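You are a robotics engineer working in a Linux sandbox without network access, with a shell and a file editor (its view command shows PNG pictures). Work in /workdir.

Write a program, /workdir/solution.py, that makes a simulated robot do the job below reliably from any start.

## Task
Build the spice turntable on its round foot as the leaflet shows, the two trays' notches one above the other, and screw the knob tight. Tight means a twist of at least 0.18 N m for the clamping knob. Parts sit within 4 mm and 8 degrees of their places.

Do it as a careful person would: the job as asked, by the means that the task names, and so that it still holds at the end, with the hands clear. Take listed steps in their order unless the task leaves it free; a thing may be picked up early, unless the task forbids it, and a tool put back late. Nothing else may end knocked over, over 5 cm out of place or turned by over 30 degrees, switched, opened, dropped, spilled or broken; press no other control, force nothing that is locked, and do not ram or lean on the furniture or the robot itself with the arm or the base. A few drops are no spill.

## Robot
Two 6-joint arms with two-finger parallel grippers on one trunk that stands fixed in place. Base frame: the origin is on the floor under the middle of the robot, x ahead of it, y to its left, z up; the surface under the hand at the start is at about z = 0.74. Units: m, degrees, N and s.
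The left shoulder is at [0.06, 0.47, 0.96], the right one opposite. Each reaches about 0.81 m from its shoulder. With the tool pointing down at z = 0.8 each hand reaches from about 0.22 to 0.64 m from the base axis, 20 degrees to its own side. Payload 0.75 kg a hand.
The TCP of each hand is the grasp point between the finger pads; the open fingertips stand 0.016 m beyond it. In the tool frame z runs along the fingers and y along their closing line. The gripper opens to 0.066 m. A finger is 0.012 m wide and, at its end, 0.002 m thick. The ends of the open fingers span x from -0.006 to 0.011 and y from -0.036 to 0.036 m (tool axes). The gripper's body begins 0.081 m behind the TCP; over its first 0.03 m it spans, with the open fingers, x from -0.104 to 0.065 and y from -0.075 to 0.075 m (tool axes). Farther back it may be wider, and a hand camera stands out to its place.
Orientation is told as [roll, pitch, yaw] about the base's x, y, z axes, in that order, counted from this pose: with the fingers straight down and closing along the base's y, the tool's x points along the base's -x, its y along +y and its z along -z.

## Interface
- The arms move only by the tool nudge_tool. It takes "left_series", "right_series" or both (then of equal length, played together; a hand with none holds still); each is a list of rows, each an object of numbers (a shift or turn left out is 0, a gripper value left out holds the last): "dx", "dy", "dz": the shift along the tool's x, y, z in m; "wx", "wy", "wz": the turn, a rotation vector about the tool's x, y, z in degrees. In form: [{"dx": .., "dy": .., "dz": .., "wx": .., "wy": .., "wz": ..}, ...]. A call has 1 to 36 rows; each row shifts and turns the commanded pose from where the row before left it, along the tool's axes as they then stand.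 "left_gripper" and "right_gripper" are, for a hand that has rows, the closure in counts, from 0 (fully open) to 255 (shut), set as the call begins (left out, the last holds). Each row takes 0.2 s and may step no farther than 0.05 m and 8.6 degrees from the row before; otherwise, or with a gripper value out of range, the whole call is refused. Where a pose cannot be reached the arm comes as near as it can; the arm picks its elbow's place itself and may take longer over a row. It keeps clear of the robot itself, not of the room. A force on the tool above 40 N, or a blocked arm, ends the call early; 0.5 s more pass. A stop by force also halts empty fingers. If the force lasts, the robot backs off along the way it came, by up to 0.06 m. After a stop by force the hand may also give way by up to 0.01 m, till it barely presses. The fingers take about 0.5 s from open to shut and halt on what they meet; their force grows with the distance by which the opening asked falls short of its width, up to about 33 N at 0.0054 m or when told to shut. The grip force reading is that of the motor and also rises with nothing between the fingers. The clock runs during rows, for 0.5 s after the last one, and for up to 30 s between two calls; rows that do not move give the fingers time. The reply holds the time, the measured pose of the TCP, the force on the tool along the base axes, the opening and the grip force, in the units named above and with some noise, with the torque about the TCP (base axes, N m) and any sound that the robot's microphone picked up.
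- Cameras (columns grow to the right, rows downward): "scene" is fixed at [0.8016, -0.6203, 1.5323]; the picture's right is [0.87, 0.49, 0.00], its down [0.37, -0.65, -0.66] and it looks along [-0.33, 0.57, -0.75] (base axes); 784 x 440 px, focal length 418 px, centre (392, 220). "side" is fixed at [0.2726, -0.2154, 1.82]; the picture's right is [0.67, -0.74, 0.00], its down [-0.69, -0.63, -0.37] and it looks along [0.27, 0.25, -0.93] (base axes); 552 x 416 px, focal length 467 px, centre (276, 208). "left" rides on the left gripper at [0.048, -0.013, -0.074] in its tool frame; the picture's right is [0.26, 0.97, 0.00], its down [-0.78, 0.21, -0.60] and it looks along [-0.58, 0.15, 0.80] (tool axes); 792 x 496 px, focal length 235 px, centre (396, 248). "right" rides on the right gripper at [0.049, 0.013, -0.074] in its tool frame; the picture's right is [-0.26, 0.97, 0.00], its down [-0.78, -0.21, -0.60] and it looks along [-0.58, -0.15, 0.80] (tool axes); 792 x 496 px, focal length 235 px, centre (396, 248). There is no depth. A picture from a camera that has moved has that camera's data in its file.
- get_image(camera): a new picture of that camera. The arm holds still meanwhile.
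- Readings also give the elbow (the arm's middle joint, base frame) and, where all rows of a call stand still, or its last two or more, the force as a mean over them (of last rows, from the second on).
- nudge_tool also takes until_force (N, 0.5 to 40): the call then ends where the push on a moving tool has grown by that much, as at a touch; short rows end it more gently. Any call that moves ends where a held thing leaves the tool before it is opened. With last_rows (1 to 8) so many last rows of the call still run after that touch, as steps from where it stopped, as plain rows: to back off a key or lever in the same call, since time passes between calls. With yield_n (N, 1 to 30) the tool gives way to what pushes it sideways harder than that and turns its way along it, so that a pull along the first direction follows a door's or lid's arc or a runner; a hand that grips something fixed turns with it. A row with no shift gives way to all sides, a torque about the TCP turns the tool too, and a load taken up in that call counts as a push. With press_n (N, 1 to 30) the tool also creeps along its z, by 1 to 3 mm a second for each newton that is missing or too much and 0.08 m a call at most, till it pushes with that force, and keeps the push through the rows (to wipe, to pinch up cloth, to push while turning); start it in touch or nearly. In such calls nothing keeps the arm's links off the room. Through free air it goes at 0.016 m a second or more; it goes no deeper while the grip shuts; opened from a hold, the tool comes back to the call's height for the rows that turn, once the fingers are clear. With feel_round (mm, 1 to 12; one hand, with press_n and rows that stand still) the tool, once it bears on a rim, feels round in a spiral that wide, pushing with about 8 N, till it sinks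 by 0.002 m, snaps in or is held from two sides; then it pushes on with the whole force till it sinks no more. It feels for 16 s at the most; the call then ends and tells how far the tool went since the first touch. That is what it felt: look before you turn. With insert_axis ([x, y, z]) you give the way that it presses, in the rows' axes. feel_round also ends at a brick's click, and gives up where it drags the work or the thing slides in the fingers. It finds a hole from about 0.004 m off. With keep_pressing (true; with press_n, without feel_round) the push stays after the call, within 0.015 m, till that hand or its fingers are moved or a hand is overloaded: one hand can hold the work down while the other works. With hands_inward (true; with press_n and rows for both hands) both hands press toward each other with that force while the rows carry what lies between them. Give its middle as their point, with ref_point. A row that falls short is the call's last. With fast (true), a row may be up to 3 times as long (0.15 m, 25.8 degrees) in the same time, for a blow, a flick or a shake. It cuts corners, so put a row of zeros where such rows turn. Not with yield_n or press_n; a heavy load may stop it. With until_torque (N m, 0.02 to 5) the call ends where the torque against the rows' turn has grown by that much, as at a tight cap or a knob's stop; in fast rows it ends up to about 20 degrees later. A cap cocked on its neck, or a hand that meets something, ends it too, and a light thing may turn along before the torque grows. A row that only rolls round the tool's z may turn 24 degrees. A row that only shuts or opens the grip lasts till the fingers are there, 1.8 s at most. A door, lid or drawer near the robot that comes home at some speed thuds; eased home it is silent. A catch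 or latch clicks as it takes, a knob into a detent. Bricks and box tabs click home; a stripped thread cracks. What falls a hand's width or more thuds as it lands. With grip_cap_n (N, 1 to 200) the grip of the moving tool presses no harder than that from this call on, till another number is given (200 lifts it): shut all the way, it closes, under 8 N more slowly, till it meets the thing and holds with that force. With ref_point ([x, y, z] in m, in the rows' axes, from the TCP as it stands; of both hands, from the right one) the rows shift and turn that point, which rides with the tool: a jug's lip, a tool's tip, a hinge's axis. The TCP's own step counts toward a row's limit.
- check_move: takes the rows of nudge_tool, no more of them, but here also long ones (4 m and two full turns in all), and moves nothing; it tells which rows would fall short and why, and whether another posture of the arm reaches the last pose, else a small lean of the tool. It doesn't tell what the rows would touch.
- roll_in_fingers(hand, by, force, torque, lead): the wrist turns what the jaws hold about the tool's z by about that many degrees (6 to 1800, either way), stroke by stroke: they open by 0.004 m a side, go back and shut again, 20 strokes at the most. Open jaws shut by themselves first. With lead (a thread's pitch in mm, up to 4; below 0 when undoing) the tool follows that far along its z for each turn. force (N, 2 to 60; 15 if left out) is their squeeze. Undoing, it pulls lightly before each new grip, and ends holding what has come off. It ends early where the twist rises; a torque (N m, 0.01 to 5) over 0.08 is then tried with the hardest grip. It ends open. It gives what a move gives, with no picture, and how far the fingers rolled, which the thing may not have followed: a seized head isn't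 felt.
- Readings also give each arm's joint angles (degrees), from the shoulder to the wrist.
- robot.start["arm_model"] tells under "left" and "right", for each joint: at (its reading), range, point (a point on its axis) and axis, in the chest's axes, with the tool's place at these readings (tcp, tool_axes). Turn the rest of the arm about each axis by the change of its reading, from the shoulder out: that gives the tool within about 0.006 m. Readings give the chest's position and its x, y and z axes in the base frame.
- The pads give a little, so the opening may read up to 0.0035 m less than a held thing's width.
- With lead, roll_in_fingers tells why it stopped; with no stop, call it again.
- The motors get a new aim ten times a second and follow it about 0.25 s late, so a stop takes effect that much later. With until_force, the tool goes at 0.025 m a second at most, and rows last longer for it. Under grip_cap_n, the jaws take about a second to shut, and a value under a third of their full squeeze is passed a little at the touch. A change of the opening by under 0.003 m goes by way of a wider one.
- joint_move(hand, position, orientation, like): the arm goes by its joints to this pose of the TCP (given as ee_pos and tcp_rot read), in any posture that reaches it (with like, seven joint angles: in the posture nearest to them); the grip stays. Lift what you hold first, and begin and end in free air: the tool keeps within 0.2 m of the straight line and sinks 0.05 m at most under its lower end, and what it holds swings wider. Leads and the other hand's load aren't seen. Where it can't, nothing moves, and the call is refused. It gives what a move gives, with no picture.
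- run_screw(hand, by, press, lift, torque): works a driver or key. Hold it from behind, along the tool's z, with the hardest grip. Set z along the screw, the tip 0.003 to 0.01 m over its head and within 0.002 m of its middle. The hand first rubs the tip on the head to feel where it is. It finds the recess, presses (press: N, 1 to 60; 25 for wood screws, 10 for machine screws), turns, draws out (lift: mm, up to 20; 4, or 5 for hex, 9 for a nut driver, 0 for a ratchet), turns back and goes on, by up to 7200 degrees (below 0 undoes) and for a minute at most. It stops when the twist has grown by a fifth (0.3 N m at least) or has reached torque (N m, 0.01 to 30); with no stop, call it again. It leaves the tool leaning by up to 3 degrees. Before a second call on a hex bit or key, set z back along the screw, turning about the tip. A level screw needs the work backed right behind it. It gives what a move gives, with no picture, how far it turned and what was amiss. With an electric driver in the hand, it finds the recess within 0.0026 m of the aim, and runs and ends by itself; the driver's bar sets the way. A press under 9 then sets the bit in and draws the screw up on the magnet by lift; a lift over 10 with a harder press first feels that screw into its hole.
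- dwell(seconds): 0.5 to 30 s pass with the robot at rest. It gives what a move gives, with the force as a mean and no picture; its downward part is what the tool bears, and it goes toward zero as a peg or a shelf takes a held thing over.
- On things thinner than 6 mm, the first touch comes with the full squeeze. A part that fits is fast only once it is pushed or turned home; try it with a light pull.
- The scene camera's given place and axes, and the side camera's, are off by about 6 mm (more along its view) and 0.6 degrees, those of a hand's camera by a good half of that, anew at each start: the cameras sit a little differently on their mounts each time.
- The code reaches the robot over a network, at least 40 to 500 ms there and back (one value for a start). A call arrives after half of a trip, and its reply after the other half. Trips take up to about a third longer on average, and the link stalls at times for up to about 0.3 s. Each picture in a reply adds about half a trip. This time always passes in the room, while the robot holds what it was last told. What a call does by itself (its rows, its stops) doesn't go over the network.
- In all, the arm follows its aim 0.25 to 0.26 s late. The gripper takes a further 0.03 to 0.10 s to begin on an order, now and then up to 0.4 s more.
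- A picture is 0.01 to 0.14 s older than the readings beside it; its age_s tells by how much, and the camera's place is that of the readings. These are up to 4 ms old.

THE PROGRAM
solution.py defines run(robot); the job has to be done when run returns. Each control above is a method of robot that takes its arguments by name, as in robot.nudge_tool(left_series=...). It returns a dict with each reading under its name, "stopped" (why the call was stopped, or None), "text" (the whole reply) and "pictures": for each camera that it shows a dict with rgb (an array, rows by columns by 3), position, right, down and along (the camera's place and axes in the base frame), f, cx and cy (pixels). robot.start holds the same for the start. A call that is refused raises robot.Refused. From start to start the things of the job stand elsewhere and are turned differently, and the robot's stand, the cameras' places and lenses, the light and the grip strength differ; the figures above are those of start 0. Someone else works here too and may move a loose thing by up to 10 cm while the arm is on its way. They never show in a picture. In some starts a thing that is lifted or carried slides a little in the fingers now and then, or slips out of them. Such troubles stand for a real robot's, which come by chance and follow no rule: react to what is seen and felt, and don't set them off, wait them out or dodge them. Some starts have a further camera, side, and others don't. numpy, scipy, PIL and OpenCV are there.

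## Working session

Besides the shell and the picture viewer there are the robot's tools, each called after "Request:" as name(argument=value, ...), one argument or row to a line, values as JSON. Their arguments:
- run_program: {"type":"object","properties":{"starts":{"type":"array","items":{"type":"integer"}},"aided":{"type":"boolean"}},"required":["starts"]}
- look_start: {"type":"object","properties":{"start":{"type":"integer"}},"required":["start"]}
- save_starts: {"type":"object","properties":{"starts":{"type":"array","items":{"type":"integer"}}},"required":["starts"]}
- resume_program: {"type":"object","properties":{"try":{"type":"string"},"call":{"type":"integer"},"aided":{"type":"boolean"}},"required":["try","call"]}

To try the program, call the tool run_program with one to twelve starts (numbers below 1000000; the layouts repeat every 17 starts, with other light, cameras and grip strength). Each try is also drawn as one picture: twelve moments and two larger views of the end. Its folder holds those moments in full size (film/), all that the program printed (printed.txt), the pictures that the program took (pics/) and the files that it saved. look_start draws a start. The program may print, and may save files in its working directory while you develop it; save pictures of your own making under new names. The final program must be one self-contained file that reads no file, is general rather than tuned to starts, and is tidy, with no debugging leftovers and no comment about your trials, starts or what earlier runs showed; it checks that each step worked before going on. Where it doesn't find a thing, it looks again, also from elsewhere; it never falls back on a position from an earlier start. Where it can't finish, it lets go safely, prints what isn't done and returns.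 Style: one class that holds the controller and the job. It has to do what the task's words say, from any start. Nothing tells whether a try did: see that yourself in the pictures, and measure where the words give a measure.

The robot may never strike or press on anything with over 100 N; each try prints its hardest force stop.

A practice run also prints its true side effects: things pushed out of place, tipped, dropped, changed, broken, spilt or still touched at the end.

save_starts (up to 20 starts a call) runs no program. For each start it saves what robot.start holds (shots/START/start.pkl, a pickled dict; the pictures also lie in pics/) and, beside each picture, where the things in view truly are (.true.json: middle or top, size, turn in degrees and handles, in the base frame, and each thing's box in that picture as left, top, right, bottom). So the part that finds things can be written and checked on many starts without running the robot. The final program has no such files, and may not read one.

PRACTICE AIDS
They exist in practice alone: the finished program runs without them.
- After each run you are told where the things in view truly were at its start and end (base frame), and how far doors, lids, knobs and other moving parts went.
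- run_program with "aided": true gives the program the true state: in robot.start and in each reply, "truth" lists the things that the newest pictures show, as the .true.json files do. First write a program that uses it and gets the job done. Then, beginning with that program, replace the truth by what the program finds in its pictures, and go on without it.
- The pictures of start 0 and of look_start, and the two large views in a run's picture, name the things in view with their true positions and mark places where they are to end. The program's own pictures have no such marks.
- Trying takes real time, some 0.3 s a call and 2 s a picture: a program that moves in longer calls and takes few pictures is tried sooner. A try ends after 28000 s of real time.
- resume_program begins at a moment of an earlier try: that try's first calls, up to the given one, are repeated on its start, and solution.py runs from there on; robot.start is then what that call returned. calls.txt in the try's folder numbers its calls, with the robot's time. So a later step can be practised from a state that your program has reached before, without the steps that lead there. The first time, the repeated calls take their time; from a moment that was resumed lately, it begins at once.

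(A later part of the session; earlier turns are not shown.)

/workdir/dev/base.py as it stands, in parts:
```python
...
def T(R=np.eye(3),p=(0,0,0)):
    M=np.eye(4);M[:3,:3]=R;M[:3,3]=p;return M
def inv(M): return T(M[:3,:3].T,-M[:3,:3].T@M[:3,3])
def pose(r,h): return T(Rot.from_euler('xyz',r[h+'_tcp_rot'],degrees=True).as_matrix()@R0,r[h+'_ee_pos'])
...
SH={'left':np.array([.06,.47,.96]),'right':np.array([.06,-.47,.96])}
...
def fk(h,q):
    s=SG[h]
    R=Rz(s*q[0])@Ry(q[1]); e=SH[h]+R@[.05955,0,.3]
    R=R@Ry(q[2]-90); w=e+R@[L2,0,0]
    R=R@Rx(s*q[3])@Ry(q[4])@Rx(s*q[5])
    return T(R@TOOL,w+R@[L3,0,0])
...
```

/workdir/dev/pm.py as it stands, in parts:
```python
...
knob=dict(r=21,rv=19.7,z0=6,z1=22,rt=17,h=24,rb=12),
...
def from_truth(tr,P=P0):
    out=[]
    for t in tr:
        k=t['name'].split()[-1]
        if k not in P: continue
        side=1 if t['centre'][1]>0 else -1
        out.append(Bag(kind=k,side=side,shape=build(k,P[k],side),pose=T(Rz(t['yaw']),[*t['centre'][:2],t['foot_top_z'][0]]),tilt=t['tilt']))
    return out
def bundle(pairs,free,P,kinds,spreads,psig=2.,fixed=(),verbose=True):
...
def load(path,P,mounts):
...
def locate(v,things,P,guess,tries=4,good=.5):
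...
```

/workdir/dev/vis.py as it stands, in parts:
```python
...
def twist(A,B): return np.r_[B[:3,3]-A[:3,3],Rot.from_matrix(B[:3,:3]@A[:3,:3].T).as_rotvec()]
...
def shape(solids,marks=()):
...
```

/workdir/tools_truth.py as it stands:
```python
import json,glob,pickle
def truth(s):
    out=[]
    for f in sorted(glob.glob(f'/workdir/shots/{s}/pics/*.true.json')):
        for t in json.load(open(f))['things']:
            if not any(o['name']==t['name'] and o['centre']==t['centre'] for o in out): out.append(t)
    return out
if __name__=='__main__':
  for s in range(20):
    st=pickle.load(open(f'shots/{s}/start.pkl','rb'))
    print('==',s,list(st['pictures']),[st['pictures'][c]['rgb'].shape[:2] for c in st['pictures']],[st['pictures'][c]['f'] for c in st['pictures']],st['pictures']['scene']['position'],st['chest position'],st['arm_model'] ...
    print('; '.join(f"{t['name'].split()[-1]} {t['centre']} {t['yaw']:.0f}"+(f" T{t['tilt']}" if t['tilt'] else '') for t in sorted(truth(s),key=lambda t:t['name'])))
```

```bash
cd /workdir
head -12 runs/006_start2/out.txt | cut -c1-260; grep -h REF runs/006*/out.txt | cut -c1-300 | head -3
cat > /tmp/a.py <<'E'
import sys;sys.path.insert(0,'dev');sys.path.insert(0,'.')
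from pm import *
from tools_truth import truth
np.set_printoptions(suppress=True,linewidth=200)
P=pickle.load(open('dev/P2.pkl','rb')); out={}
for s in (2,11,19):
    V=load(f'runs/006_start{s}/log.pkl',P,{})
    bs=[(.595,.345),(.595,-.225)] if s==11 else [(.645,.295),(.645,-.275)]
    tr=[t for t in truth(s) if 'board' not in t['name'] and not t['tilt']]+[dict(name='board',centre=b,yaw=-90,foot_top_z=[.74],tilt=0) for b in bs]
    things=from_truth(tr,P); g={h:np.eye(4) for h in SH}
    for v in V:
        locate(v,things,P,g[v.h],tries=8,good=.65)
        if v.quality>.6: g[v.h]=inv(v.read)@v.pose@inv(v.mount)
    for t in things: t.prior=t.pose;t.sig=[3e-4,3e-4,1e-5,1e-5,1e-5,.005]
    V=[v for v in V if v.quality>.6]
    bundle([(v,t,things+v.F) for v in V for t in things],V+things,P,[],[2,1.5,1.5]);print(len(V))
    for h in SH: out[s,h]=[(v.q,v.read,v.pose@inv(v.mount),v.tag,v.st[h+'_force'],v.st[h+'_torque']) for v in V if v.h==h]
pickle.dump(out,open('dev/kin.pkl','wb'))
E
export OMP_NUM_THREADS=1; python3 /tmp/a.py
cat > /tmp/b.py <<'E'
import sys;sys.path.insert(0,'dev')
from vis import *
np.set_printoptions(suppress=True,linewidth=200,precision=2)
K=pickle.load(open('dev/kin.pkl','rb'))
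def jac(h,q):
    M=fk(h,q); return np.array([twist(M,fk(h,q+np.eye(6)[i]*.01))/np.radians(.01) for i in range(6)]).T
def sk(p): return np.cross(np.eye(3),p)
U=np.r_[[1000]*3,[57.3]*3]
for (s,h),D in K.items():
    Y=np.array([twist(r,t) for q,r,t,*_ in D]); print(s,h,len(D),'raw',(Y*U).mean(0),(Y*U).std(0))
    def feats(q,r,mode):
        J=jac(h,q); R=r[:3,:3]; F=[J]
        if 't' in mode: F.append(np.kron(np.eye(2),R))
        if 'g' in mode: F.append(J*(J[2]))
        if 'b' in mode: F.append(np.block([[np.eye(3),sk(r[:3,3]-SH[h]).T],[np.zeros((3,3)),np.eye(3)]]))
        return np.hstack(F)
    for mode in ['','t','g','tg','tgb']:
        W=np.r_[[1000]*3,[300]*3]
        A=np.array([feats(q,r,mode) for q,r,*_ in D]); w=np.ones(len(D))
        for it in range(5):
            AW=(A*W[:,None]*w[:,None,None]).reshape(-1,A.shape[2])
            x=np.linalg.solve(AW.T@AW+np.eye(A.shape[2])*400,AW.T@(Y*W*w[:,None]).ravel()); res=Y-A@x; w=1/np.sqrt(1+np.sum((res*W)**2,1)/16)
        print('   ',mode,np.median(np.abs(res*U),0)*1.48,np.abs(res*U).max(0),x*57.3 if mode in('','g') else '')
E
python3 /tmp/b.py
```

```text
2.4 [ -48.  -18.   47.   20.  -45. -117.] dq [ 0.2  1.2 -0.  -0.6  0.5  0.5] [-1.5 -0.3 -7.3] None []
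3.2 [ 34.  25. -22. -65. -16. 138.] dq [-0.1  0.4  1.   0.4  0.2 -0.4] [ -3.2   4.9 -10.3] None []
2.1 [-13. -10. -12.  36.  35. -51.] dq [ 0.2  1.6  1.1 -0.3 -0.1  0.4] [ -1.9   0.4 -17.9] None []
2.6 [ -5.  -2.   8.  45. -23. -92.] dq [ 0.2  1.5  0.2 -0.5  0.2  0.4] [ -1.   -0.8 -15.1] None []
2.4 [-10.  24. -47. -33.  40.  49.] dq [ 0.1  0.7  0.8  0.1  0.1 -0.7] [ -2.6  -1.2 -10.7] None []
2.6 [ 21. -40.  61. -30. -27.  90.] dq [-0.2  1.4 -0.2  0.6  0.4 -0.6] [-0.1 -0.1 -8.7] None []
2.8 [ -16.   20.  -29.   31.    3. -104.] dq [ 0.3  0.4  1.  -0.3  0.1  0.5] [-4.4  0.5 -8.9] None []
2.5 [ 18.  13. -14. -45.  -8.  88.] dq [-0.2  0.3  1.3  0.6  0.  -0.4] [ -3.2   3.7 -12.6] None []
2.3 [-31.   5. -13.  41.  23. -59.] dq [-0.1  0.6  0.9 -0.2 -0.1  0.2] [ -3.    1.9 -10.1] None []
1.6 [ 2. -4. 10.  2. -3.  3.] dq [-0.   2.1 -0.  -0.2  0.1 -0.1] [ -1.1   1.6 -18.4] None []
2.0 [ 25.   8. -16. -26. -18.  31.] dq [ 0.3  0.6  1.   0.4  0.3 -0.3] [ -6.2  -1.7 -14.4] None []
2.7 [-22. -52.  58.  46.   1. -96.] dq [ 0.2  1.2 -0.  -0.3  0.1  0.2] [ 0.6 -0.4 -7.9] None []
mount left 0.6891633
mount right 0.6347294
2 median 0.327; 1.5 median 0.296; 1.5 median 0.287; 44
mount left 0.5661742
mount right 0.66164637
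2 median 0.395; 1.5 median 0.355; 1.5 median 0.343; 44
mount left 0.6442482
mount right 0.4823045
2 median 0.297; 1.5 median 0.267; 1.5 median 0.258; 44
2 left 22 raw [-1.07 -1.67  1.01  0.32 -0.83  0.02] [0.62 1.6  0.92 0.3  0.22 0.3 ]
     [0.72 1.24 0.63 0.14 0.13 0.1 ] [1.45 2.04 1.55 0.28 0.32 0.19] [ 0.44 -0.44  0.52 -0.75 -0.82  0.63]
    t [0.47 0.91 0.68 0.12 0.07 0.06] [1.15 1.79 1.4  0.17 0.17 0.1 ] 
    g [0.56 1.26 0.58 0.12 0.14 0.11] [1.41 2.01 0.74 0.29 0.34 0.15] [ 0.45 -0.94  0.88 -0.77 -0.86  0.66 -0.   -1.    1.07 -0.53 -1.58 -0.  ]
    tg [0.45 0.87 0.58 0.13 0.09 0.05] [1.06 1.83 1.02 0.17 0.15 0.09] 
    tgb [0.29 0.24 0.3  0.03 0.04 0.03] [0.43 0.42 0.64 0.07 0.11 0.06] 
2 right 22 raw [-0.09 -2.7   1.1   2.58  0.83 -2.6 ] [1.82 2.2  2.59 0.2  0.38 0.51]
     [0.47 0.7  0.64 0.14 0.1  0.09] [2.36 1.44 1.95 0.16 0.16 0.19] [-0.92 -0.41  0.4   2.49 -0.32  1.21]
    t [0.32 0.33 0.57 0.06 0.06 0.04] [2.37 0.55 2.25 0.16 0.12 0.22] 
    g [0.52 0.69 0.44 0.14 0.1  0.09] [2.37 1.4  2.02 0.15 0.17 0.19] [-0.93 -0.54  0.69  2.49 -0.34  1.2  -0.   -0.22  0.84  0.17 -0.53  0.  ]
    tg [0.39 0.31 0.43 0.06 0.07 0.04] [2.4  0.65 2.08 0.17 0.11 0.23] 
    tgb [0.3  0.18 0.33 0.08 0.06 0.05] [1.45 0.51 2.07 0.18 0.12 0.23] 
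11 left 22 raw [-0.45  1.83  1.5  -0.91  0.72 -0.78] [1.69 1.54 1.85 0.41 0.63 0.36]
     [0.65 0.72 0.63 0.24 0.27 0.1 ] [6.18 1.66 1.35 0.47 0.56 1.26] [-0.68 -0.15 -0.03  1.68  0.44 -1.97]
    t [0.5  0.44 0.34 0.09 0.09 0.06] [5.94 2.22 1.88 0.18 0.64 0.93] 
    g [0.79 0.63 0.68 0.12 0.29 0.06] [5.8  2.06 1.43 0.39 0.7  1.34] [-0.68  0.06  0.11  1.7   0.47 -1.97 -0.    0.42  0.55 -2.39 -0.18  0.  ]
    tg [0.51 0.43 0.32 0.1  0.08 0.06] [5.93 2.27 1.91 0.17 0.64 0.93] 
    tgb [0.32 0.21 0.28 0.04 0.04 0.04] [6.08 2.29 2.09 0.09 0.66 0.94] 
11 right 22 raw [-1.34 -2.21  2.01  4.03  0.33 -3.89] [3.51 3.41 3.46 0.73 0.8  0.97]
     [1.76 0.87 1.79 0.1  0.12 0.07] [3.86 4.48 2.34 0.61 0.5  0.21] [-1.06 -1.25  1.6   3.28 -1.92  2.41]
    t [0.81 1.12 1.44 0.08 0.12 0.07] [2.49 2.69 2.42 0.62 0.46 0.2 ] 
    g [1.47 0.76 0.64 0.15 0.17 0.06] [3.75 4.03 1.7  0.44 0.4  0.2 ] [-1.06 -2.31  2.25  3.26 -1.97  2.41 -0.   -1.97  1.81 -1.41 -1.21  0.  ]
    tg [0.82 0.92 0.71 0.13 0.13 0.08] [2.37 2.59 1.69 0.54 0.36 0.2 ] 
    tgb [0.54 0.32 0.24 0.06 0.06 0.08] [1.48 2.23 0.81 0.53 0.54 0.21] 
19 left 22 raw [-1.09 -1.62  1.09  0.31 -0.88  0.07] [0.54 1.51 0.95 0.29 0.24 0.31]
     [0.73 1.31 0.69 0.1  0.16 0.13] [2.02 1.82 1.46 0.3  0.3  0.24] [ 0.44 -0.48  0.55 -0.78 -0.85  0.69]
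    t [0.53 0.84 0.63 0.1  0.07 0.05] [1.52 1.6  1.5  0.13 0.13 0.1 ] 
    g [0.65 1.3  0.5  0.1  0.16 0.11] [1.98 1.9  0.86 0.29 0.31 0.21] [ 0.45 -0.97  0.82 -0.8  -0.89  0.72  0.   -1.    0.76 -0.03 -1.39  0.  ]
    tg [0.45 0.91 0.51 0.09 0.1  0.04] [1.46 1.65 1.13 0.14 0.14 0.09] 
    tgb [0.37 0.26 0.31 0.03 0.06 0.04] [0.55 0.36 0.76 0.06 0.09 0.08] 
19 right 22 raw [-0.48 -2.82  1.8   2.51  0.97 -2.56] [1.83 2.3  2.59 0.24 0.39 0.52]
     [0.63 1.16 0.5  0.08 0.16 0.1 ] [1.98 2.3  1.84 0.31 0.3  0.26] [-0.91 -0.52  0.49  2.5  -0.25  1.17]
    t [0.46 0.44 0.58 0.07 0.08 0.08] [2.17 0.73 1.9  0.18 0.17 0.25] 
    g [0.67 0.96 0.4  0.09 0.11 0.09] [1.97 1.91 1.81 0.22 0.28 0.29] [-0.91 -0.65  0.87  2.48 -0.27  1.15  0.   -0.24  1.22 -1.72 -2.04 -0.  ]
    tg [0.37 0.46 0.38 0.06 0.08 0.09] [2.25 0.7  1.75 0.2  0.16 0.25] 
    tgb [0.29 0.27 0.3  0.06 0.05 0.08] [1.22 0.58 1.76 0.2  0.18 0.25] 
```

```bash
cd /workdir; ls; ls dev src runs v; wc -l dev/*.py; cat dev/base.py
```

```text
dev
pics
runs
shots
solution.py
src
start0
tools_truth.py
v
dev:
P.pkl
P2.pkl
__pycache__
base.py
kin.pkl
mont.py
pm.py
vis.py

runs:
002_start0
003_start0
004_start0
005_start0
005_start11
005_start2
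006_start11
006_start19
006_start2

src:

v:
a.png
b.png
c.png
scenes0.png
scenes1.png
scenes2.png
   69 dev/base.py
    5 dev/mont.py
  165 dev/pm.py
  104 dev/vis.py
  343 total
import numpy as np, time, pickle
from scipy.spatial.transform import Rotation as Rot
R0=np.diag([-1.,1,-1])
def rv(v): return Rot.from_rotvec(v).as_matrix()
def Rz(a): return rv([0,0,np.radians(a)])
def Ry(a): return rv([0,np.radians(a),0])
def Rx(a): return rv([np.radians(a),0,0])
def T(R=np.eye(3),p=(0,0,0)):
    M=np.eye(4);M[:3,:3]=R;M[:3,3]=p;return M
def inv(M): return T(M[:3,:3].T,-M[:3,:3].T@M[:3,3])
def pose(r,h): return T(Rot.from_euler('xyz',r[h+'_tcp_rot'],degrees=True).as_matrix()@R0,r[h+'_ee_pos'])
def E(r,p,y): return Rot.from_euler('xyz',[r,p,y],degrees=True).as_matrix()@R0
def aim(az,tilt,roll=0):
    "fingers point toward azimuth az, tilt from straight down"
    return Rz(az)@Ry(-tilt)@R0@Rz(roll)
SH={'left':np.array([.06,.47,.96]),'right':np.array([.06,-.47,.96])}
SG={'left':-1,'right':1}
L1=np.hypot(.05955,.3);A1=np.degrees(np.arctan2(.05955,.3));L2=.3;L3=.1997
TOOL=np.array([[0,0,1.],[0,1,0],[-1,0,0]])
def fk(h,q):
    s=SG[h]
    R=Rz(s*q[0])@Ry(q[1]); e=SH[h]+R@[.05955,0,.3]
    R=R@Ry(q[2]-90); w=e+R@[L2,0,0]
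    R=R@Rx(s*q[3])@Ry(q[4])@Rx(s*q[5])
    return T(R@TOOL,w+R@[L3,0,0])
LO=np.array([-175,-104,12,-175,-105,-175]);HI=np.array([175,70,178,175,126,175])
def ik(h,M,flip=False):
    s=SG[h]
    w=M[:3,3]-L3*M[:3,2]-SH[h]; d=np.linalg.norm(w)
    if d>L1+L2: return None
    az=np.degrees(np.arctan2(w[1],w[0]))
    b=np.degrees(np.arccos((d*d-L1*L1-L2*L2)/(2*L1*L2)))
    q2=np.degrees(np.arctan2(np.hypot(w[0],w[1]),w[2])-np.arccos((d*d+L1*L1-L2*L2)/(2*d*L1)))-A1
    q3=b+A1
    W=(Rz(az)@Ry(q2+q3-90)).T@M[:3,:3]@TOOL.T
    a,p,c=Rot.from_matrix(W).as_euler('XYX',degrees=True)
    if flip: a,p,c=(a%360)-180,-p,(c%360)-180
    return np.array([s*az,q2,q3,s*a,p,s*c])
def qof(r,h): return np.delete(np.array(r[h+'_joint angles']),2)
def rows(A,B,step=0.03,ang=6,n=None):
    r=Rot.from_matrix(A[:3,:3].T@B[:3,:3]).as_rotvec(); dp=B[:3,3]-A[:3,3]
    n=n or int(max(1,np.ceil(np.linalg.norm(dp)/step),np.ceil(np.degrees(np.linalg.norm(r))/ang)))
    out=[];R=A[:3,:3]
    for i in range(n):
        out.append(dict(zip(('dx','dy','dz','wx','wy','wz'),map(float,[*(R.T@dp/n),*(np.degrees(r)/n)]))))
        R=R@rv(r/n)
    return out
def err(A,B): return np.round((B[:3,3]-A[:3,3])*1000,1),np.round(np.degrees(Rot.from_matrix(B[:3,:3]@A[:3,:3].T).as_rotvec()),2)
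class Bot:
    def __init__(s,robot):
        s.r=robot; s.st=dict(robot.start); s.cmd={h:pose(s.st,h) for h in SH}; s.log=[]
    def up(s,r):
        s.st.update({k:v for k,v in r.items() if k not in('pictures',)}); return r
    def go(s,h,M,step=0.03,ang=6,hold=0,grip=None,quiet=False,**kw):
        q=ik(h,M)
        if q is None: print('UNREACHABLE',M[:3,3]); return None
        rs=rows(s.cmd[h],M,step,ang)+[{}]*hold
        if grip is not None: kw[h+'_gripper']=grip
        for i in range(0,len(rs),36):
            r=s.up(s.r.nudge_tool(**{h+'_series':rs[i:i+36]},**kw))
        s.cmd[h]=M
        extra=[l for l in r['text'].split('\n') if not l.startswith(('left_','right_','t:','chest')) and 'joints allow' not in l]
        if not quiet: print(r['t'],h,np.round(M[:3,3],3),'err',*err(M,pose(r,h)),'dq',np.round(qof(r,h)-q,1),'F',r[h+'_force'],'w',r[h+'_width'],r['stopped'],extra)
        return r
    def pic(s,c,tag=''):
        g=s.r.get_image(camera=c); p=g['pictures'][c]
        s.log.append(dict(cam=c,tag=tag,pic=p,st={k:v for k,v in s.st.items() if k not in('pictures','text','truth')},truth=g.get('truth')))
        return p
    def save(s): pickle.dump(s.log,open('log.pkl','wb'))
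```

```bash
cd /workdir; cat dev/vis.py; cat dev/pm.py
```

```text
import numpy as np, cv2
from types import SimpleNamespace as Bag
from base import *
def unit(v): return v/np.maximum(np.linalg.norm(v,axis=-1,keepdims=True),1e-12)
def carry(M,p): return p@M[:3,:3].T+M[:3,3]
def twist(A,B): return np.r_[B[:3,3]-A[:3,3],Rot.from_matrix(B[:3,:3]@A[:3,:3].T).as_rotvec()]
def twisted(A,d): return T(rv(d[3:])@A[:3,:3],A[:3,3]+d[:3])
def circle(r,z,n=48,x=0,y=0):
    a=np.arange(n)*2*np.pi/n
    return np.c_[x+r*np.cos(a),y+r*np.sin(a),np.full(n,z)]
def square(half,z,n=48):
    c=circle(1.,z,n); c[:,:2]*=half/np.abs(c[:,:2]).max(1,keepdims=True); return c
def loft(rings,caps=False,closed=True):
    rings=[np.asarray(r,float) for r in rings]
    if caps: rings=[rings[0]*0+rings[0].mean(0)]+rings+[rings[-1]*0+rings[-1].mean(0)]
    rings=np.array(rings); a,b=rings[:-1],rings[1:]
    q=np.stack([a,np.roll(a,-1,1),np.roll(b,-1,1),b],2)
    return (q if closed else q[:,:-1]).reshape(-1,4,3)
def lathe(profile,n=48,x=0,y=0): return loft([circle(r,z,n,x,y) for r,z in profile])
def box(x0,x1,y0,y1,z0,z1): return loft([[(x0,y0,z),(x1,y0,z),(x1,y1,z),(x0,y1,z)] for z in (z0,z1)],caps=True)
def shape(solids,marks=()):
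    faces,ends,sides=[],[],[]
    for quads in list(solids)+list(marks):
        n=np.cross(quads[:,2]-quads[:,0],quads[:,3]-quads[:,1])
        solid=len(faces)<len(solids)
        if solid and np.sum(n*(quads.mean(1)-quads.mean((0,1))))<0: quads,n=quads[:,::-1],-n
        keep=np.linalg.norm(n,axis=1)>1e-6; quads,n=quads[keep],unit(n[keep])
        if solid: faces.append(quads)
        found={}
        keys=np.round(quads*1e4+.123).astype(int).tolist()
        for q,k,m in zip(quads,keys,n):
            for i in range(4):
                a,b=tuple(k[i-1]),tuple(k[i])
                if a!=b: found.setdefault(frozenset((a,b)),[q[[i-1,i]]]).append(m)
        for e in found.values():
            if len(e)==2 or e[1]@e[2]<.99999: ends.append(e[0]); sides.append([e[1],e[-1]])
    ends,sides,faces=np.array(ends)/1000,np.array(sides),np.concatenate(faces)/1000
    cuts=np.ceil(np.linalg.norm(ends[:,1]-ends[:,0],axis=1)/.01234).astype(int)
    which=np.repeat(np.arange(len(ends)),cuts); k=np.concatenate([np.arange(c) for c in cuts])
    step=(ends[which,1]-ends[which,0])/cuts[which,None]; sides=sides[which]
    bend=np.sum(sides[:,0]*sides[:,1],1)
    lo,hi=faces.min((0,1)),faces.max((0,1))
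    normals=unit(np.cross(faces[:,2]-faces[:,0],faces[:,3]-faces[:,1]))
    return Bag(start=ends[which,0]+k[:,None]*step,step=step,sides=sides,sharp=(bend<.8)|(bend>.99999),mark=bend>.99999,faces=faces,normals=normals,
               levels=np.einsum('ijk,ik->ij',faces,normals).min(1),middle=(lo+hi)/2,radius=np.linalg.norm(faces-(lo+hi)/2,axis=2).max())
def project(view,P,M=None):
    M=view.pose if M is None else M
    Q=(P-M[:3,3])@M[:3,:3]
    return Q[...,:2]/np.maximum(Q[...,2:],1e-3)*view.f+view.centre,Q[...,2]
def inside(view,uv,z,m=3):
    h,w=view.img.shape[:2]
    return (z>.004)&(uv[...,0]>m)&(uv[...,0]<w-1-m)&(uv[...,1]>m)&(uv[...,1]<h-1-m)
def hidden(eye,P,things):
    out=np.zeros(len(P),bool); ray=P-eye; far=np.linalg.norm(ray,axis=1); ray=ray/far[:,None]
    for t in things:
        s=t.shape; c=carry(t.pose,s.middle)-eye; along=np.clip(ray@c,0,far)
        ix=np.flatnonzero(~out&(np.linalg.norm(ray*along[:,None]-c,axis=1)<s.radius))
        if not len(ix): continue
        back=inv(t.pose); e=carry(back,eye); p=carry(back,P[ix])
        front=s.normals@e>s.levels; F=s.faces[front]-e
        walls=unit(np.cross(F,np.roll(F,-1,1))).astype(np.float32); d=(p-e).astype(np.float32)
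        hit=p.astype(np.float32)@s.normals[front].T.astype(np.float32)<(s.levels[front]-3e-4).astype(np.float32)
        for k in range(4): hit&=d@walls[:,k].T<=1e-7
        out[ix]=hit.any(1)
    return out
def outline(view,thing,blockers,most=260,gap=3.):
    s=thing.shape; eye=carry(inv(thing.pose),view.pose[:3,3])
    facing=np.einsum('ijk,ik->ij',s.sides,unit(eye-s.start)); front=facing>0
    rim=front[:,0]!=front[:,1]
    ix=np.flatnonzero(rim|(s.sharp&(facing.min(1)>.08))|s.mark)
    a,za=project(view,carry(thing.pose,s.start[ix])); b,zb=project(view,carry(thing.pose,s.start[ix]+s.step[ix]))
    ok=(inside(view,a,za)|inside(view,b,zb))&(np.minimum(za,zb)>.004)
    ix,d=ix[ok],(b-a)[ok]; length=np.linalg.norm(d,axis=1); run=np.cumsum(length)
    total=run[-1] if len(run) else 0; gap=max(gap,total/(2*most))
    at=np.arange(gap/2,total,gap); k=np.searchsorted(run,at); part=1-(run[k]-at)/length[k]
    local=s.start[ix[k]]+part[:,None]*s.step[ix[k]]; P=carry(thing.pose,local)
    keep=inside(view,*project(view,P))&~hidden(view.pose[:3,3],P,blockers)
    k=k[keep]
    return Bag(view=view,thing=thing,local=local[keep],normal=unit(d[k])[:,::-1]*[1,-1],rim=rim[ix[k]],edge=ix[k],part=part[keep],gap=gap)
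def seek(view,uv,normal,spread):
    half=int(2.5*spread+3); t=np.arange(-half,half+1,dtype=np.float32); prof=0
    for side in (-1.2,0,1.2):
        m=((uv+side*normal[:,::-1]*[1,-1])[:,None]+t[:,None]*normal[:,None]).astype(np.float32)
        prof=prof+cv2.remap(view.img,m,None,cv2.INTER_LINEAR,borderMode=cv2.BORDER_REPLICATE)/3
    g=np.sqrt(np.mean((prof[:,2:]-prof[:,:-2])**2,2))
    l,c,r=g[:,:-2],g[:,1:-1],g[:,2:]; t=t[2:-2]
    clear=c/(2.5+prof[:,2:-2].mean(2)*.035)
    score=((c>=l)&(c>r)&(clear>.7))*np.sqrt(np.minimum(clear,8))*np.exp(-.5*(t/spread)**2)
    i=np.arange(len(uv)); k=score.argmax(1); l,c,r=l[i,k],c[i,k],r[i,k]
    off=t[k]+np.clip(.5*(l-r)/np.minimum(l-2*c+r,-1e-6),-.5,.5)
    return off,np.clip(clear[i,k]/3,0,1)*(score[i,k]>0)
def view_of(p):
    return Bag(img=cv2.GaussianBlur(p['rgb'].astype(np.float32),(0,0),.6),rgb=p['rgb'],f=p['f'],centre=np.array([p['cx']-.5,p['cy']-.5]),
               pose=T(Rot.from_matrix(np.c_[p['right'],p['down'],p['along']]).as_matrix(),p['position']),parent=None)
def slope(o):
    v=o.view; P=carry(o.thing.pose,o.local); uv,z=project(v,P)
    g=np.c_[o.normal*v.f,-np.sum(o.normal*(uv-v.centre),1)]/z[:,None]@v.pose[:3,:3].T
    return P,uv,g
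def draw(view,things,k=2,blockers=None,col=(0,255,0)):
    im=cv2.resize(np.ascontiguousarray(view.rgb[...,::-1]),None,fx=k,fy=k,interpolation=cv2.INTER_CUBIC); im=(255*(im/255.)**.75).astype(np.uint8)
    for t in things:
        o=outline(view,t,blockers or things,most=3000,gap=5./k)
        for u in (project(view,carry(t.pose,o.local))[0]+.5)*k-.5: cv2.circle(im,(int(round(u[0])),int(round(u[1]))),0 if k<2 else 1,col,-1)
    return im
from vis import *
P0=dict(
finger=dict(ax=-2.5,tz=16,bx=7.1,cx=-19.5,cz=-51.4,cr=8.5,dx=19,dr=8.5,ex=20.2,ez=-41.6,fx=17.8,fz=-36.8,hx=.8,hz=-1,ix=-18.1,iz=-56.3,jx=16.7,kx=9.7,kz=-44.3,t0=19.5,t1=19,t2=17,t3=14,t4=8,t5=1,y0=0,y1=7.4,sx=-.4,sz=-62.8,sd=11.8,sr=1.1,c0=-20,c1=18.6),
foot=dict(r=70,h=8,ch=1,rb=27,hb=16,top=46,rp=22.5,zp=40,rh=10.5),
bearing=dict(r=22,h=16,ri=10.5,a=13,b=19),
pole=dict(rp=10,zp=34,rf=17,zf=40,s=8,zs=212,st=6,zt=215,rs=5,top=230),
support=dict(r=24,h=26,zc=18,rb=15,zb=6,s=8.5,fw=4,fr=29,fz=17,fi=15,fzi=6,ft=25.5),
tube=dict(r=14.5,h=60,s=8.5),collar=dict(r=16,h=16,s=8.5),
knob=dict(r=21,rv=19.7,z0=6,z1=22,rt=17,h=24,rb=12),
divider=dict(l=40,t=2.5,h=38),
tray=dict(r=105,ri=102,h=24,fl=4,rh=17,hh=26,s=8.5,w0=0,w1=3,a=45,b=62,c=80,rw=1,b0=23,b1=35,b2=88,b3=100,g=3,bw=7,bh=14),
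board=dict(x=150,y=165,h=12,dx=-60,dy=-115,dd=55,b0=20,b1=36,g=3,bw=10,bh=21))
def arcp(x,z,r,angs): return [(x+r*np.cos(np.radians(a)),z+r*np.sin(np.radians(a))) for a in angs]
def build(kind,p,side=1):
    p=Bag(**p)
    if kind=='finger':
        far=arcp(p.cx,p.cz,p.cr,(167,190,215,240,270)); near=arcp(p.dx,p.cz-p.cr+p.dr,p.dr,(-90,-60,-35,-10,10,28,45))
        on=lambda a,b,z:(np.interp(z,[a[1],b[1]],[a[0],b[0]]),z)
        A,B,F,H,I,K=(p.ax,p.tz),(p.bx,p.tz),(p.fx,p.fz),(p.hx,p.hz),(p.ix,p.iz),(p.kx,p.kz)
        outer=[A]+[on(far[0],A,z) for z in (-3.5,-20,-30,-42)]+far+near+[(p.ex,p.ez),F]+[on(F,B,z) for z in (-30,-20,-3.5)]+[B]
        inner=[H,H]+[on(I,H,z) for z in (-20,-30,-42)]+[I]*5+arcp(p.jx,p.iz+1.7,1.7,(-90,-60,-35,-10,10,28,45))+[K,K]+[on(K,H,z) for z in (-30,-20)]+[H,H]
        lean=lambda z:p.y0+p.y1*(16-z)/75
        th=lambda z:np.interp(z,[-57,-42,-30,-20,-3.5,16],[p.t0,p.t1,p.t2,p.t3,p.t4,p.t5])
        ring=lambda pts,k:[(x,side*(lean(z)+k*th(z)),z) for x,z in pts]
        holes=[loft([circle(p.sr,0,12),circle(0,0,12)])[:,::side][...,[0,2,1]]*[-1,1,1]+[p.sx+k*p.sd,side*lean(p.sz),p.sz] for k in (-1,0,1)]
        return shape([loft([ring(outer,0),ring(outer,1),ring(inner,1),ring(inner,0),ring(outer,0)]),loft([ring([(p.c0,-80),(p.c1,-80),(p.c1,p.cz-p.cr),(p.c0,p.cz-p.cr)],k) for k in (0,1)],True)],holes)
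    if kind=='foot': return shape([lathe([(0,0),(p.r,0),(p.r,p.h),(p.rb,p.hb),(p.rb,p.top),(p.rp,p.top),(p.rp,p.zp),(p.rh,p.zp),(p.rh,15),(0,15)],64)])
    if kind=='bearing': return shape([lathe([(p.r,0),(p.r,p.h),(p.ri,p.h),(p.ri,0),(p.r,0)])],[lathe([(p.b,p.h),(p.a,p.h)])])
    if kind=='pole': return shape([lathe([(0,0),(p.rp,0),(p.rp,p.zp),(p.rf,p.zp),(p.rf,p.zf),(0,p.zf)],32),loft([square(p.s,p.zf,8),square(p.s,p.zs,8),square(p.st,p.zt,8)],True),lathe([(0,p.zt),(p.rs,p.zt),(p.rs,p.top),(0,p.top)],24)])
    if kind in('tube','collar'): return shape([loft([circle(p.r,0),circle(p.r,p.h),square(p.s,p.h),square(p.s,0),circle(p.r,0)])])
    if kind=='support':
        fin=loft([[(p.fi-2,y,p.fzi),(p.fr,y,p.fz),(p.fr,y,p.ft),(p.fi-2,y,p.ft)] for y in (-p.fw,p.fw)],True)
        return shape([loft([circle(p.rb,0),circle(p.rb,p.zb),circle(p.r,p.zc),circle(p.r,p.h),square(p.s,p.h),square(p.s,0),circle(p.rb,0)])]+[fin@Rz(a).T for a in (0,90,180,270)])
    if kind=='knob':
        lob=lambda z:circle(np.tile([p.r,p.rv],12),z,24)
        return shape([loft([lob(p.z0),lob(p.z1)],True),lathe([(0,p.z1),(p.rt,p.z1),(p.rt,p.h),(0,p.h)],32),lathe([(0,0),(p.rb,0),(p.rb,p.z0),(0,p.z0)],32)])
    if kind=='divider': return shape([box(-p.l,p.l,-p.t,p.t,0,p.h)])
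    if kind=='tray':
        arc=lambda prof:loft([(circle(r,z,72)@Rz(0).T)[:55] for r,z in prof],closed=False)
        sol=[arc([(10,0),(p.r,0),(p.r,p.h),(p.ri,p.h),(p.ri,p.fl),(10,p.fl)]),loft([circle(p.rh,0),circle(p.rh,p.hh),square(p.s,p.hh),square(p.s,0),circle(p.rh,0)]),
             box(15,p.r,p.w0,p.w1,0,p.h),box(-p.w1,-p.w0,-p.r,-15,0,p.h)]
        sol+=[box(a,b,s*p.g,s*p.bw,p.fl,p.bh)@Rz(t).T for a,b in((p.b0,p.b1),(p.b2,p.b3)) for s in(-1,1) for t in (90,180)]
        return shape(sol,[arc([(r+p.rw,p.fl),(r-p.rw,p.fl)]) for r in (p.a,p.b,p.c)])
    if kind=='board': return shape([box(-p.x,p.x,-p.y,p.y,0,p.h)]+[box(side*(p.dx-k*p.dd)+s*p.g,side*(p.dx-k*p.dd)+s*p.bw,p.dy+e*p.b0,p.dy+e*p.b1,p.h,p.bh) for k in(0,1) for s in(-1,1) for e in(-1,1)])
def from_truth(tr,P=P0):
    out=[]
    for t in tr:
        k=t['name'].split()[-1]
        if k not in P: continue
        side=1 if t['centre'][1]>0 else -1
        out.append(Bag(kind=k,side=side,shape=build(k,P[k],side),pose=T(Rz(t['yaw']),[*t['centre'][:2],t['foot_top_z'][0]]),tilt=t['tilt']))
    return out
def bundle(pairs,free,P,kinds,spreads,psig=2.,fixed=(),verbose=True):
    "pairs: (view,thing,blockers); free: nodes with .sig,.prior; views may share .node"
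    names=[(k,n) for k in kinds for n in P[k] if (k,n) not in fixed]; col={id(n):6*i for i,n in enumerate(free)}; N=6*len(free)
    things={id(t):t for _,t,_ in pairs}.values()
    for sp in spreads:
        cache={}
        def sh(t,n=None):
            key=(t.kind,t.side if t.kind in('finger','board') else 1,n)
            if key not in cache:
                q=dict(P[t.kind])
                if n: q[n]+=.002
                cache[key]=build(t.kind,q,key[1])
            return cache[key]
        for t in things:
            if t.kind in kinds: t.shape=sh(t)
        H=np.zeros((N+len(names),)*2); b=np.zeros(len(H)); res=[]
        for v,t,bl in pairs:
            node=getattr(v,'node',v); v.pose=node.pose
            o=outline(v,t,bl,most=500)
            if len(o.local)<5: continue
            X,uv,g=slope(o); off,w=seek(v,uv,o.normal,sp); w=w/(1+(off/(.4*sp))**2)**2/max(1,sp*.7)**2
            J=np.zeros((len(X),len(H)))
            for n,s in((t,1),(node,-1)):
                if id(n) in col: J[:,col[id(n)]:col[id(n)]+6]=s*np.c_[g,np.cross(X-n.pose[:3,3],g)]
            for i,(k,n) in enumerate(names):
                if k==t.kind:
                    s2=sh(t,n)
                    if len(s2.start)!=len(t.shape.start): continue
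                    d=(s2.start[o.edge]+o.part[:,None]*s2.step[o.edge]-o.local)/.002
                    if np.abs(d).max()<.02: J[:,N+i]=np.sum(g*(d@t.pose[:3,:3].T),1)
            nz=np.flatnonzero(np.abs(J).sum(0)); J=J[:,nz]
            H[np.ix_(nz,nz)]+=J.T@(J*w[:,None]); b[nz]+=J.T@(w*off); res.append(np.abs(off[w>0]))
        for n in free:
            i=col[id(n)]; I=np.diag(1/np.asarray(n.sig)**2); H[i:i+6,i:i+6]+=I; b[i:i+6]+=I@twist(n.pose,n.prior)
        for i,(k,n) in enumerate(names): H[N+i,N+i]+=1/psig**2; b[N+i]+=(P0[k][n]-P[k][n])/psig**2
        d=np.linalg.solve(H,b)
        for n in free: n.pose=twisted(n.pose,d[col[id(n)]:col[id(n)]+6])
        for i,(k,n) in enumerate(names): P[k][n]+=d[N+i]
        if verbose and res: print(sp,'median',np.median(np.concatenate(res)).round(3),end='; ')
    for v,t,bl in pairs: v.pose=getattr(v,'node',v).pose
    for t in things:
        if t.kind in kinds: t.shape=build(t.kind,P[t.kind],t.side)
    if verbose:
        sd=np.sqrt(np.diag(np.linalg.inv(H)))[N:]
        for k in kinds: print('\n',k,' '.join(f'{n}={P[k][n]:.2f}({s:.2f})' for (kk,n),s in zip(names,sd) if kk==k))
def quality(v,things,bl=None):
    n=m=0
    for t in things:
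        o=outline(v,t,bl or things)
        if len(o.local)<3: continue
        off,w=seek(v,slope(o)[1],o.normal,1.5); n+=len(w); m+=np.sum(np.minimum(2*w,1)*(np.abs(off)<1))
    return m/max(n,1)

from scipy.optimize import minimize
def mount_guess(v,F,down):
    "v.pose in tool frame"
    g=cv2.resize(v.img.max(2),None,fx=.25,fy=.25,interpolation=cv2.INTER_AREA)
    yy,xx=np.mgrid[:g.shape[0],:g.shape[1]]
    ray=unit(np.stack([(xx*4+1.5-v.centre[0])/v.f,(yy*4+1.5-v.centre[1])/v.f,xx*0+1],-1))@v.pose[:3,:3].T
    tab=ray@down>.55; thr=.55*np.percentile(g[tab],65)
    dark=np.clip(3*(thr-g)/thr,-1,1); dark=np.where(tab,dark,np.minimum(dark,0))
    Q=np.concatenate([carry(f.pose,f.shape.faces[:72]) for f in F])
    def cost(d):
        uv,z=project(v,Q,T(p=d)@v.pose); m=np.zeros(g.shape,np.uint8)
        for q in np.clip((uv-1.5)*4,-3e4,3e4).astype(np.int32): cv2.fillConvexPoly(m,q,1,8,4)
        return -dark[m>0].sum()
    r=min((minimize(cost,np.zeros(3),method='Nelder-Mead',options=dict(initial_simplex=np.r_[np.zeros((1,3)),np.eye(3)*s],xatol=1e-4,fatol=2)) for s in (.005,-.005)),key=lambda r:r.fun)
    return T(p=r.x)@v.pose
def ridges(v,k):
    key='ridges%d'%k
    if not hasattr(v,key):
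        im=cv2.resize(v.img,None,fx=1/k,fy=1/k,interpolation=cv2.INTER_AREA) if k>1 else v.img
        gx,gy=cv2.Sobel(im,-1,1,0)/4,cv2.Sobel(im,-1,0,1)/4
        xx,yy,xy=(gx*gx).mean(2),(gy*gy).mean(2),(gx*gy).mean(2)
        f=np.dstack([xx-yy,2*xy])/(xx+yy+(5+.07*im.mean(2))**2)[...,None]
        setattr(v,key,cv2.GaussianBlur(f,(0,0),1.2))
    return getattr(v,key)
def sweep(v,things,bl,sig,levels=(8,8,4,4,2,2,1),n=1500,seed=0):
    rng=np.random.default_rng(seed); O=[outline(v,t,bl,most=3000,gap=12) for t in things]
    X=np.concatenate([carry(o.thing.pose,o.local) for o in O]); N=np.concatenate([o.normal for o in O]); W=np.c_[N[:,0]**2-N[:,1]**2,2*N[:,0]*N[:,1]]
    D=rng.normal(size=(n,6))*sig
    for k in levels:
        R=Rot.from_rotvec(D[:,3:]).as_matrix()@v.pose[:3,:3]; Q=(X-(v.pose[:3,3]+D[:,None,:3]))@R
        uv=((Q[...,:2]/Q[...,2:]*v.f+v.centre+.5)/k-.5).astype(np.float32)
        s=(cv2.remap(ridges(v,k),uv,None,cv2.INTER_LINEAR)*W).sum((1,2))
        top=D[np.argsort(-s)[:15]]; D=np.r_[top,top[rng.integers(0,15,n//2)]+rng.multivariate_normal(np.zeros(6),np.cov(top.T)*.5,n//2)]
    v.pose=twisted(v.pose,top[0])
def load(path,P,mounts):
    FS={s:build('finger',P['finger'],s) for s in (-1,1)}; out=[]
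    for l in pickle.load(open(path,'rb')):
        h=l['cam']; v=view_of(l['pic']); v.h=h; v.tag=l['tag']; v.st=l['st']; v.F=[]
        if h in SH:
            v.read=pose(l['st'],h); v.q=qof(l['st'],h)
            v.F=[Bag(kind='finger',side=s,shape=FS[s],pose=T(p=(0,s*l['st'][h+'_width']/2,0))) for s in (-1,1)]
            if h not in mounts:
                v.pose=inv(v.read)@v.pose; node=Bag(pose=mount_guess(v,v.F,-v.read[2,:3]),prior=v.pose,sig=[.004]*3+[.006]*3); v.node=node
                bundle([(v,f,v.F) for f in v.F],[node],P,[],[12,8,6,4,3,2,2,1.5],verbose=False); mounts[h]=node.pose; print('mount',h,quality(v,v.F)); del v.node
            v.mount=mounts[h]; v.pose=v.read@v.mount
            for f in v.F: f.rel=inv(v.mount)@f.pose
        v.prior=v.pose; v.sig=[.03]*3+[.1]*3; fix(v); out.append(v)
    return out
def fix(v):
    for f in v.F: f.pose=v.pose@f.rel
def locate(v,things,P,guess,tries=4,good=.5):
    best=None
    for k in range(tries):
        v.pose=v.read@guess@v.mount if v.h in SH else v.prior; fix(v)
        if k: sweep(v,things,things+v.F,np.array([.006]*3+[.02]*3)*(1+k//2),seed=k)
        for sp in ([6,4],[3,2,2,1.5]): fix(v); bundle([(v,t,things+v.F) for t in things],[v],P,[],sp,verbose=False)
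        fix(v); q=quality(v,things,things+v.F)
        if best is None or q>best[0]: best=(q,v.pose)
        if best[0]>good and k: break
    v.quality,v.pose=best; fix(v)
```

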